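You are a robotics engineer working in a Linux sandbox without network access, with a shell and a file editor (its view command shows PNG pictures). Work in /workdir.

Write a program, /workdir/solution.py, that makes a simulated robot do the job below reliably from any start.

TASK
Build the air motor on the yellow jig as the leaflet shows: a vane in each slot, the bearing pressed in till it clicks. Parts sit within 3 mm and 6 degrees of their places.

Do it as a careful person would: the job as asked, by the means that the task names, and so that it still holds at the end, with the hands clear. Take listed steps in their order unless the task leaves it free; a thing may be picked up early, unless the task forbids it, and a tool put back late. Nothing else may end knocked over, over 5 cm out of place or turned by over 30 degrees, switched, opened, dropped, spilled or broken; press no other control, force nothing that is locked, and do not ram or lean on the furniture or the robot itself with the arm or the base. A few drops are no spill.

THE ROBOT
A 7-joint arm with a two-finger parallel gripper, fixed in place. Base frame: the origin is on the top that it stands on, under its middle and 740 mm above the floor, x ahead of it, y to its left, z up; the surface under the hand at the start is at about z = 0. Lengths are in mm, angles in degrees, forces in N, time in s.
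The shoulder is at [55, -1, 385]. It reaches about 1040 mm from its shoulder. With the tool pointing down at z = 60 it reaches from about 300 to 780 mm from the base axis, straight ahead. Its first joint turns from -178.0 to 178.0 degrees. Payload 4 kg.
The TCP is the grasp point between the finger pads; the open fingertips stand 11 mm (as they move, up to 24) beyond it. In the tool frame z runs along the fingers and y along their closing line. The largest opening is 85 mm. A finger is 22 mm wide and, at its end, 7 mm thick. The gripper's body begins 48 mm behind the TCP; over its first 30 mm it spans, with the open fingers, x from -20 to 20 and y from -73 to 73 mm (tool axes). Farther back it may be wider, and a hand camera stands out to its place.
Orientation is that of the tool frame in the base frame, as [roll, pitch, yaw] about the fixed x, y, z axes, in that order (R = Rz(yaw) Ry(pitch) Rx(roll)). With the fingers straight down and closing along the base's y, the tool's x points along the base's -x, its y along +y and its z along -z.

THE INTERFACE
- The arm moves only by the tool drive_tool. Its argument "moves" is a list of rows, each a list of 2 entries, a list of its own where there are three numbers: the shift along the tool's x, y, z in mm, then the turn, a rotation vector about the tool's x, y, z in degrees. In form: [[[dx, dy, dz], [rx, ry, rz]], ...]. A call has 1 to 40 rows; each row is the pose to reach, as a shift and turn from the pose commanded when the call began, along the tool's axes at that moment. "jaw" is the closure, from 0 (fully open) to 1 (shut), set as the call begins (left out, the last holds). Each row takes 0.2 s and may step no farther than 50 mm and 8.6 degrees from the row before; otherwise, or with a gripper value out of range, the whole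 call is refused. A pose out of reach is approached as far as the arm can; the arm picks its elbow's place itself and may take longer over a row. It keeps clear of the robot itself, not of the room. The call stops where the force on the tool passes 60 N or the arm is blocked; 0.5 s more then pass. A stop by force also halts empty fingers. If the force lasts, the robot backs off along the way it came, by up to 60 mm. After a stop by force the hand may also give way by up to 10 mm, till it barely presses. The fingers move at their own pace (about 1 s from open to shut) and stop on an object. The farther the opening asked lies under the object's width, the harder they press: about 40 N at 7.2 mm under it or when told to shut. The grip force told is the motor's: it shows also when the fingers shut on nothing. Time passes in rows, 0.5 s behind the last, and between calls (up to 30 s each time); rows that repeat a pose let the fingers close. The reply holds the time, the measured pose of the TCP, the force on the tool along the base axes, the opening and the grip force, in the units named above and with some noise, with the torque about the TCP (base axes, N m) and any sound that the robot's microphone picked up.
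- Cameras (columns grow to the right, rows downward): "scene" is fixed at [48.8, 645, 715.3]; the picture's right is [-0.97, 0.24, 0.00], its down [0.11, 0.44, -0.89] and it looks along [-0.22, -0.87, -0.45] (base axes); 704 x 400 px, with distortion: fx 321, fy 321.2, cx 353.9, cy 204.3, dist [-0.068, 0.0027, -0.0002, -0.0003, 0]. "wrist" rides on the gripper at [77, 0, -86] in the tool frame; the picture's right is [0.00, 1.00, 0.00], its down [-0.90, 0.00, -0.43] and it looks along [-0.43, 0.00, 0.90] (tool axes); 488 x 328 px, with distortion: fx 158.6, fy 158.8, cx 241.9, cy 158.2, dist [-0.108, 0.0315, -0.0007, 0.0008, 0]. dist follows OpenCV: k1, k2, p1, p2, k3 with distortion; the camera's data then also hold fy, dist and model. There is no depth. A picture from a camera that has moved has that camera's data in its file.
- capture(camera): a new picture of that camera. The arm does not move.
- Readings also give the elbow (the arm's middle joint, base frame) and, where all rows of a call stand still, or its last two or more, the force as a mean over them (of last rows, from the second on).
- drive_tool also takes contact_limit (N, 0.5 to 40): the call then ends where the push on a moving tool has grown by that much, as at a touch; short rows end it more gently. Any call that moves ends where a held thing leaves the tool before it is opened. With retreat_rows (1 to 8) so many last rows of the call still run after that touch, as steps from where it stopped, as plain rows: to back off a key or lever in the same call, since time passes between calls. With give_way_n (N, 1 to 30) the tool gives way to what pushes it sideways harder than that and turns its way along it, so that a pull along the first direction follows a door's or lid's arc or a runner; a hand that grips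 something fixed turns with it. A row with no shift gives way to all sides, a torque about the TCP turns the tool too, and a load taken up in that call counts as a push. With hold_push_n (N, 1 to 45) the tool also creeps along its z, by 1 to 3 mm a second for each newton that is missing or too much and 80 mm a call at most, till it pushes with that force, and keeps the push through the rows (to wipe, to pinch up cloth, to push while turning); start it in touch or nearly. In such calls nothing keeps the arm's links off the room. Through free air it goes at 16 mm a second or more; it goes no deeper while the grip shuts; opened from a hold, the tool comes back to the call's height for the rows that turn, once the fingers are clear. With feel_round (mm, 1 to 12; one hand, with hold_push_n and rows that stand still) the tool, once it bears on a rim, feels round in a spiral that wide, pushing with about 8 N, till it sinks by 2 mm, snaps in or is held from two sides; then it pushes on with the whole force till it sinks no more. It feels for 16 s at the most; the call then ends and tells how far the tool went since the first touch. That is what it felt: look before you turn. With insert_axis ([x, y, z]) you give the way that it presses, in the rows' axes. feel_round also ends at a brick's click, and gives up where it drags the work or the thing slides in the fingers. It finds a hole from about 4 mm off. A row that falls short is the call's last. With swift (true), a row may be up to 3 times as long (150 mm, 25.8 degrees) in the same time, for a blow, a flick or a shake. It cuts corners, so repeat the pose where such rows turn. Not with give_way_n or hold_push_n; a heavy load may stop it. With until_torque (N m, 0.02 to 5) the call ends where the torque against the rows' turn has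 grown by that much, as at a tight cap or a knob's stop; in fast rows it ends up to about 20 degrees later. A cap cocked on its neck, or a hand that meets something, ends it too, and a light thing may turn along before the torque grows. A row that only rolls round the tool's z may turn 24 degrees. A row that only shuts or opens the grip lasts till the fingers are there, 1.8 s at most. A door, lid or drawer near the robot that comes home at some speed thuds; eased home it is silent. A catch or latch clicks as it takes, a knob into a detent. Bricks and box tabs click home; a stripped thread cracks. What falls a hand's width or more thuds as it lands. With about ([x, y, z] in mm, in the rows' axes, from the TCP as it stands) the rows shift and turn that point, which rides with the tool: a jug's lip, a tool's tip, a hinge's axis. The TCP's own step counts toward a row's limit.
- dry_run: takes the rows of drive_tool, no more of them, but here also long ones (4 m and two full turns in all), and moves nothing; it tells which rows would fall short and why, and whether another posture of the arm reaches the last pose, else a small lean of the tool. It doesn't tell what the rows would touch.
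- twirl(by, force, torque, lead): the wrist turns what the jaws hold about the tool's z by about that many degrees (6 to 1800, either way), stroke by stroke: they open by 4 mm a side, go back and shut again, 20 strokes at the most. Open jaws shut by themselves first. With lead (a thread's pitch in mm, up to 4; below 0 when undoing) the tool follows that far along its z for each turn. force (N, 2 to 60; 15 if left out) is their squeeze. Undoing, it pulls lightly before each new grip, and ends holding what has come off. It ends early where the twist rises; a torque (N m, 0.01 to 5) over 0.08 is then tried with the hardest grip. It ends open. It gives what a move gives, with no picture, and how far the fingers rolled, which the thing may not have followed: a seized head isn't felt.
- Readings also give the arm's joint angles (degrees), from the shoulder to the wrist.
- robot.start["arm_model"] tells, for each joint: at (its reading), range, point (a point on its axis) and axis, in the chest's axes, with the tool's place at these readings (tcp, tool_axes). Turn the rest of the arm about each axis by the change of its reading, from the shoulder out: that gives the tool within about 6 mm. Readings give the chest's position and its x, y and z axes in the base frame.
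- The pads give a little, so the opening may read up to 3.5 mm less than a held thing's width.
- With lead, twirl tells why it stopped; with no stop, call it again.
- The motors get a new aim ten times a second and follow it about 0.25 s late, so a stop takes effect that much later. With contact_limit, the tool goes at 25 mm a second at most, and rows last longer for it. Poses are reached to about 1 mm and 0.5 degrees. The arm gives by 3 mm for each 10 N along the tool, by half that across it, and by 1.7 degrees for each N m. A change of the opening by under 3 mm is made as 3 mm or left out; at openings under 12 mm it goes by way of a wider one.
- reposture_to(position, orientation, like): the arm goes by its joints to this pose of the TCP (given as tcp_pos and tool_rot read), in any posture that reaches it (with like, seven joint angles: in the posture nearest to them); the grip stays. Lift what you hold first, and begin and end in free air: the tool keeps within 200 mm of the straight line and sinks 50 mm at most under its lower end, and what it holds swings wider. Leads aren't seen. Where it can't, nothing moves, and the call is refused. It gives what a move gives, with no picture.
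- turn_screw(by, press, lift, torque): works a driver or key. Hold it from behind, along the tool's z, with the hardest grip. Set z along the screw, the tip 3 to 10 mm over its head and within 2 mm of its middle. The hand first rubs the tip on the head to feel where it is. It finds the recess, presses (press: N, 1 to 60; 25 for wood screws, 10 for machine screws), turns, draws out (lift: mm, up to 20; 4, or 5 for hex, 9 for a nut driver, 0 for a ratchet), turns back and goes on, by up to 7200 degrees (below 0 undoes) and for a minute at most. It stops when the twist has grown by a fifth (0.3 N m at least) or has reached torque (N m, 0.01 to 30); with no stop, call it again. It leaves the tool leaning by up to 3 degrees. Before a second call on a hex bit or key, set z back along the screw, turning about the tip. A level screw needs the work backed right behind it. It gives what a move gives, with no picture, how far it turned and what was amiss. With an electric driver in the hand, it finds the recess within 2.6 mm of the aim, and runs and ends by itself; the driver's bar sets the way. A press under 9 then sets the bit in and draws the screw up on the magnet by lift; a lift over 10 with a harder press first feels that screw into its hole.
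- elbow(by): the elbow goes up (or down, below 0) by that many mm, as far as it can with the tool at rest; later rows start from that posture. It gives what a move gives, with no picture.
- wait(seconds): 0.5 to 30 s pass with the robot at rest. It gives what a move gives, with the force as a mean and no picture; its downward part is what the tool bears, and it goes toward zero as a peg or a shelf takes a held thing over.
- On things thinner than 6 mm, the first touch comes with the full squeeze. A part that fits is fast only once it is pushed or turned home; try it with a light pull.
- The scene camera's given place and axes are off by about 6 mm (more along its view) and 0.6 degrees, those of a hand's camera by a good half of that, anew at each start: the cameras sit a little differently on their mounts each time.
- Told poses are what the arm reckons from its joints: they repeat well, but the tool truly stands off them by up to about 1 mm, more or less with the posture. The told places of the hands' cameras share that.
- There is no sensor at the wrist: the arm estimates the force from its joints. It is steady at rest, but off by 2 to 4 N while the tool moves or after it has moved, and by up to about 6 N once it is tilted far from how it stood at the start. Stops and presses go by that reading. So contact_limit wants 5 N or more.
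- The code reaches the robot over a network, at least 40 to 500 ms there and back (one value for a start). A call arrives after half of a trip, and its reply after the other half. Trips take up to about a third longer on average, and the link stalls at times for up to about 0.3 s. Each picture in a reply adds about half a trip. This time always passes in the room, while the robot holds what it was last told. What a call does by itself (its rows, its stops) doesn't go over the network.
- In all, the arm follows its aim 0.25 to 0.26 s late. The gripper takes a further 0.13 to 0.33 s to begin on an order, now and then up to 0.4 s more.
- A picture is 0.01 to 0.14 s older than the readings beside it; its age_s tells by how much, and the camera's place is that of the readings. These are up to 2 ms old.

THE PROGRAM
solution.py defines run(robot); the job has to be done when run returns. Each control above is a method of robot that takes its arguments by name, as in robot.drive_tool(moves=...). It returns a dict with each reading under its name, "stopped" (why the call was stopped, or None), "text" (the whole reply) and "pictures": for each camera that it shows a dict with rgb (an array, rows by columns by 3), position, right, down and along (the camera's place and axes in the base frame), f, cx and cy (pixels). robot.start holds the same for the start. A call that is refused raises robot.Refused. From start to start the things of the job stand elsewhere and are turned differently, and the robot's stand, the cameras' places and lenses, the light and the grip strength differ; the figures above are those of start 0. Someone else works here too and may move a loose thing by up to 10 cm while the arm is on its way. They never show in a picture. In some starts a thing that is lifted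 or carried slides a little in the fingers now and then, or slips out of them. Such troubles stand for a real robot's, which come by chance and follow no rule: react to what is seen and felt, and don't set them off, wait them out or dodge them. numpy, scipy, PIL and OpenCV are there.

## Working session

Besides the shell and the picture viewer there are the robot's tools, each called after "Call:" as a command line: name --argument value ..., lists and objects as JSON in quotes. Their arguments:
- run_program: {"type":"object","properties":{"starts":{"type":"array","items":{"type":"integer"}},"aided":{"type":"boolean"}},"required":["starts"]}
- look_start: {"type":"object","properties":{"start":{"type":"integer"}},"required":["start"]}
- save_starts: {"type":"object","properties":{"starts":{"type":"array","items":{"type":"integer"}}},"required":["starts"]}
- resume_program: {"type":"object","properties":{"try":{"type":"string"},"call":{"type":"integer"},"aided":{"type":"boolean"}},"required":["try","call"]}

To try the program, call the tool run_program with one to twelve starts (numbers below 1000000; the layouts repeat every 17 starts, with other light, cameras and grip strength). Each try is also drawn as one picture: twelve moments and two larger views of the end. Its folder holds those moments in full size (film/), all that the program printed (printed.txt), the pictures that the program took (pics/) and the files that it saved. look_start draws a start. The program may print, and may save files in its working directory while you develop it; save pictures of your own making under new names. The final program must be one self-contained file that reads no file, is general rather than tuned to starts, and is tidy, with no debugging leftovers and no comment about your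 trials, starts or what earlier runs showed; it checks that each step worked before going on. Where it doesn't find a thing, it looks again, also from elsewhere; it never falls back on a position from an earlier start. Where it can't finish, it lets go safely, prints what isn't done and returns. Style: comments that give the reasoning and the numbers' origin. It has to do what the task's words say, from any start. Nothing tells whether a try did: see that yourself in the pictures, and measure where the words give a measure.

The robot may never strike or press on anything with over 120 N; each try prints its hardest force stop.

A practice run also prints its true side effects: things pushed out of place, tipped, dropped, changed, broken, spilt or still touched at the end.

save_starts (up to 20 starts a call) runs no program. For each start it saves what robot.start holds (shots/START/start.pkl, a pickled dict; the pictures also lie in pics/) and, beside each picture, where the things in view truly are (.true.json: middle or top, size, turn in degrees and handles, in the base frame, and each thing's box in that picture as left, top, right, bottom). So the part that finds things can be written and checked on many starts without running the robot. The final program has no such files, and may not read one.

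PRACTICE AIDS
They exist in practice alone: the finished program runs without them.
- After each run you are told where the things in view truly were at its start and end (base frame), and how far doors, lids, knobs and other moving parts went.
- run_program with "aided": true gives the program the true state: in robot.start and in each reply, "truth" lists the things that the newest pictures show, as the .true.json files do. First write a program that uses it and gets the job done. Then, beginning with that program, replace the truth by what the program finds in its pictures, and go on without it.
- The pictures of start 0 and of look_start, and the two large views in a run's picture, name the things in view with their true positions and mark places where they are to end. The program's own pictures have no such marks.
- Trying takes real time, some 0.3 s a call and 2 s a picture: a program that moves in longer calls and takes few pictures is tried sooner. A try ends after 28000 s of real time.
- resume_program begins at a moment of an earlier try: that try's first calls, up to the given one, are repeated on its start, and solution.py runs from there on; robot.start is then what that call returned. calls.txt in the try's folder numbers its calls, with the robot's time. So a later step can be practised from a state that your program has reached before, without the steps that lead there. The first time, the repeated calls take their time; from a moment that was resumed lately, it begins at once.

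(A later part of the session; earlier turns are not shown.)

```bash
cd /workdir && cat dev/check.py; python3 dev/check.py 065; md5sum solution.py dev/final_b.py
```

```text
exec(open('dev/dv.py').read())
from multiprocessing import Pool
def load(f,mount):
    j=json.load(open(f)); j['rgb']=cv2.imread(f[:-4]+'png')[:,:,::-1]
    R=Rotation.from_matrix(np.array([j['right'],j['down'],j['along']]).T@CAMERA_AXES).as_matrix()
    return View(j,np.array(j['position'])-R@CAMERA_AT,85.,mount)
def one(d):
    F=sorted(glob.glob(d+'/pics/*_wrist.json'))
    V=[load(f,np.zeros(6)) for f in F[1:9]]
    J,mount,share=calibrate(V,spot_jig(V))
    V=[load(f,mount) for f in F[9:]]; face=J(MOTOR_FACE*UP); last=None
    for a,b in zip(V,V[1:]):
        if max(apart(v.tool.p,J.p) for v in (a,b))>70 or min(v.tool.p[2] for v in (a,b))<100: continue
        poses=[standing(*J(20*UP),J.yaw+k) for k in range(-12,13,4)]
        seen,s=fit_standing([a,b],FILLED_ROTOR_EDGES,scan([a,b],FILLED_ROTOR_EDGES,poses,1.5,.75)[0])
        if s<.6: continue
        r=[vane_in_slot([a,b],(J(20*UP)+seen.p)/2+60*UP,seen.yaw+k) for k in range(0,360,60)]
        if all(r): last=(a,b,r,wrap(seen.yaw-J.yaw,60))
    if not last: return d[5:]+' no picture with six vanes',np.zeros((240,240,3))
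    a,b,r,y=last
    im=ortho(b,J.at_height(MOTOR_FACE),30,.25).clip(0,255).astype(np.uint8)
    for k in range(0,360,60):
        q=standing(0,0,0,k)(np.array([[7.7,-1.5,0],[17.7,-1.5,0],[17.7,1.5,0],[7.7,1.5,0]]))
        cv2.polylines(im,[np.int32(np.c_[120+4*q[:,0],120-4*q[:,1]].round())],True,(0,255,0),1,cv2.LINE_AA)
    cv2.putText(im,d[9:],(4,14),0,.5,(255,255,0),1,cv2.LINE_AA)
    return '%s rotor %+.1f off '%(d[5:],y)+' '.join('%+.1f'%(x-VANE_PLACE) for x in r),im
with Pool(2) as P: R=P.map(one,sorted(glob.glob(f'runs/{sys.argv[1]}_*'),key=lambda d:int(d.split('start')[1])))
for t,_ in R: print(t)
show([im for _,im in R],4)
065_start125 rotor +1.5 off +0.2 +1.0 +1.2 +0.5 +0.2 +1.0
065_start126 rotor -0.2 off +2.0 +0.2 -0.5 +0.8 +0.2 +1.2
065_start127 rotor -0.8 off +1.0 +1.0 +0.5 +0.8 +1.0 +1.0
065_start128 rotor +0.3 off +2.2 +0.2 -0.5 -0.2 +1.8 +0.0
065_start129 rotor +1.3 off +0.8 +0.5 -0.8 +0.8 +1.5 +1.0
065_start130 rotor +1.4 off +0.8 +2.5 +1.0 +0.5 +0.2 -0.2
065_start131 rotor +0.4 off +1.0 +0.5 +0.8 +2.0 +1.8 +2.2
065_start132 rotor -0.4 off +0.0 -0.2 +1.2 +0.8 +0.2 +1.2
065_start133 rotor +0.5 off +1.0 +0.2 +0.0 +0.5 +0.5 +0.0
065_start134 rotor -1.4 off +0.5 +1.0 +0.2 +0.2 -0.2 -0.2
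065_start135 rotor -1.3 off +0.8 +0.5 +0.0 +1.0 +0.8 +0.5
065_start136 rotor +0.9 off +1.2 +0.2 +0.8 +0.5 +1.2 +0.8
c56c1facb06121e41097ebf7e3b04f52  solution.py
c56c1facb06121e41097ebf7e3b04f52  dev/final_b.py
```

View /workdir/dev/m.png

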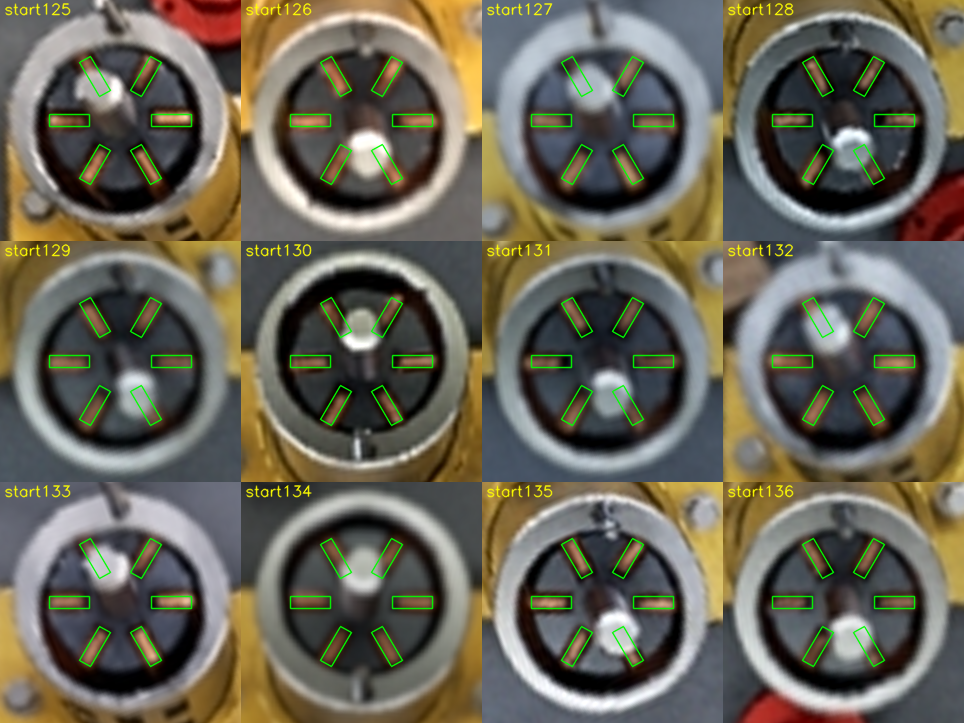

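```bash
cd /workdir && for d in runs/065_*; do echo "${d:9} thud:$(grep -ci thud $d/calls.txt) left:$(grep -c 'left the tool' $d/calls.txt) snap:$(grep -ci 'snap\|click' $d/calls.txt) | $(tr '\n' ' ' < $d/printed.txt | cut -c1-110)"; done; grep -n -B4 -A3 'left the tool' runs/065_start134/calls.txt | cut -c1-260; head -3 runs/065_start134/calls.txt | cut -c1-200; grep -n 'open(\|import \|truth\|start [0-9]' solution.py
```

```text
start125 thud:0 left:0 snap:0 | All parts are in, and the bearing has clicked. 
start126 thud:0 left:0 snap:0 | All parts are in, and the bearing has clicked. 
start127 thud:0 left:0 snap:0 | All parts are in, and the bearing has clicked. 
start128 thud:0 left:0 snap:0 | All parts are in, and the bearing has clicked. 
start129 thud:0 left:0 snap:0 | All parts are in, and the bearing has clicked. 
start130 thud:0 left:0 snap:0 | All parts are in, and the bearing has clicked. 
start131 thud:0 left:0 snap:0 | All parts are in, and the bearing has clicked. 
start132 thud:0 left:0 snap:0 | All parts are in, and the bearing has clicked. 
start133 thud:0 left:0 snap:0 | All parts are in, and the bearing has clicked. 
start134 thud:0 left:0 snap:0 | trying again: stopped in row 5: the held thing left the tool; the commanded pose is now the measured one All p
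start135 thud:0 left:0 snap:0 | All parts are in, and the bearing has clicked. 
start136 thud:0 left:0 snap:0 | All parts are in, and the bearing has clicked. 
1 1.2 s drive_tool
2 6.0 s drive_tool
3 6.3 s capture
9:from collections import namedtuple
10:from contextlib import suppress
11:from dataclasses import dataclass
12:from functools import lru_cache
14:import cv2
15:import numpy as np
16:from scipy import ndimage
17:from scipy.spatial.transform import Rotation
```

View /workdir/runs/065_start134/film.png

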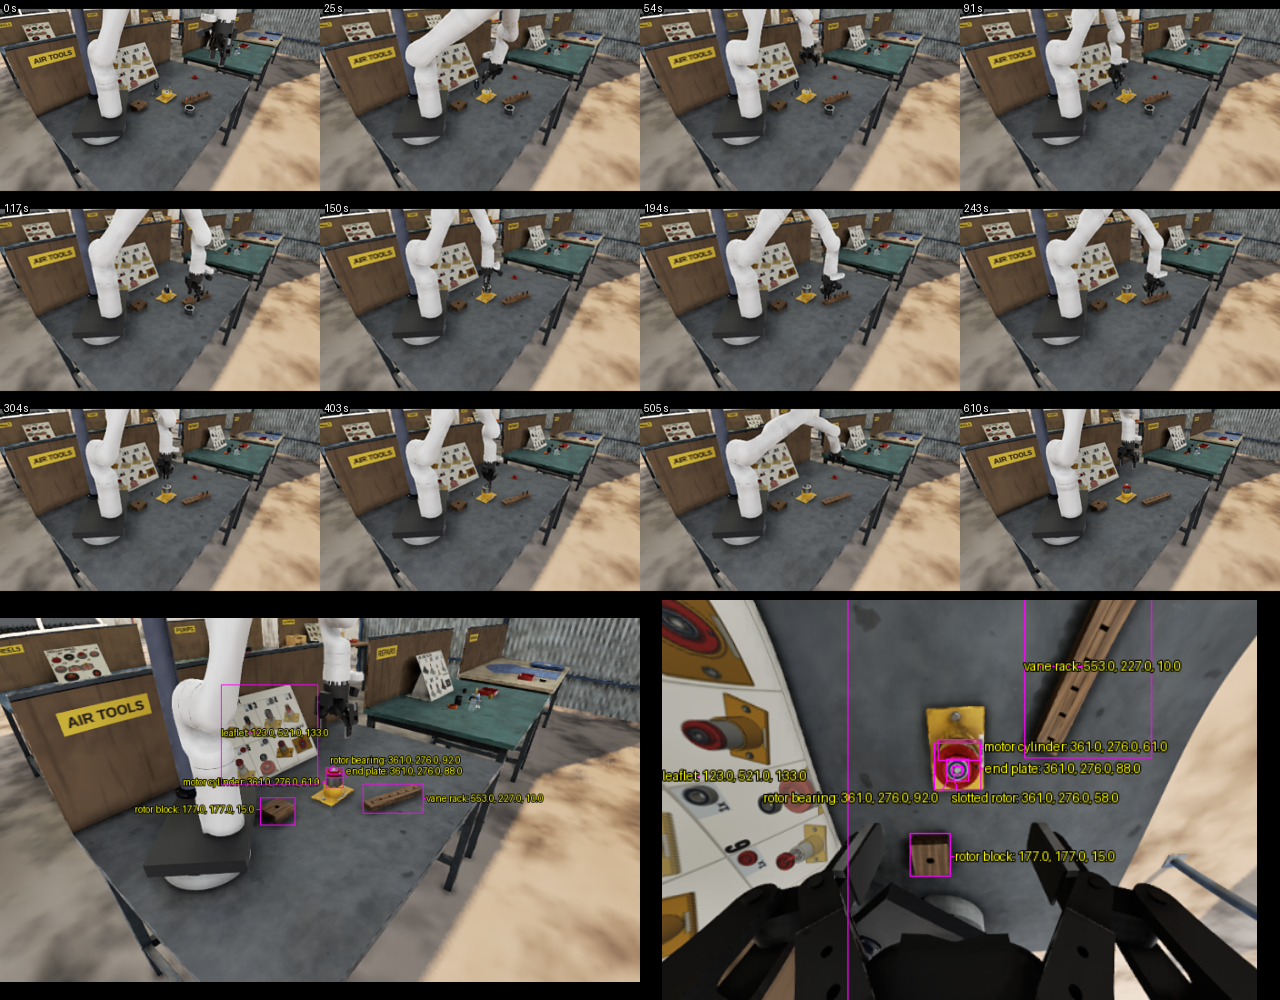

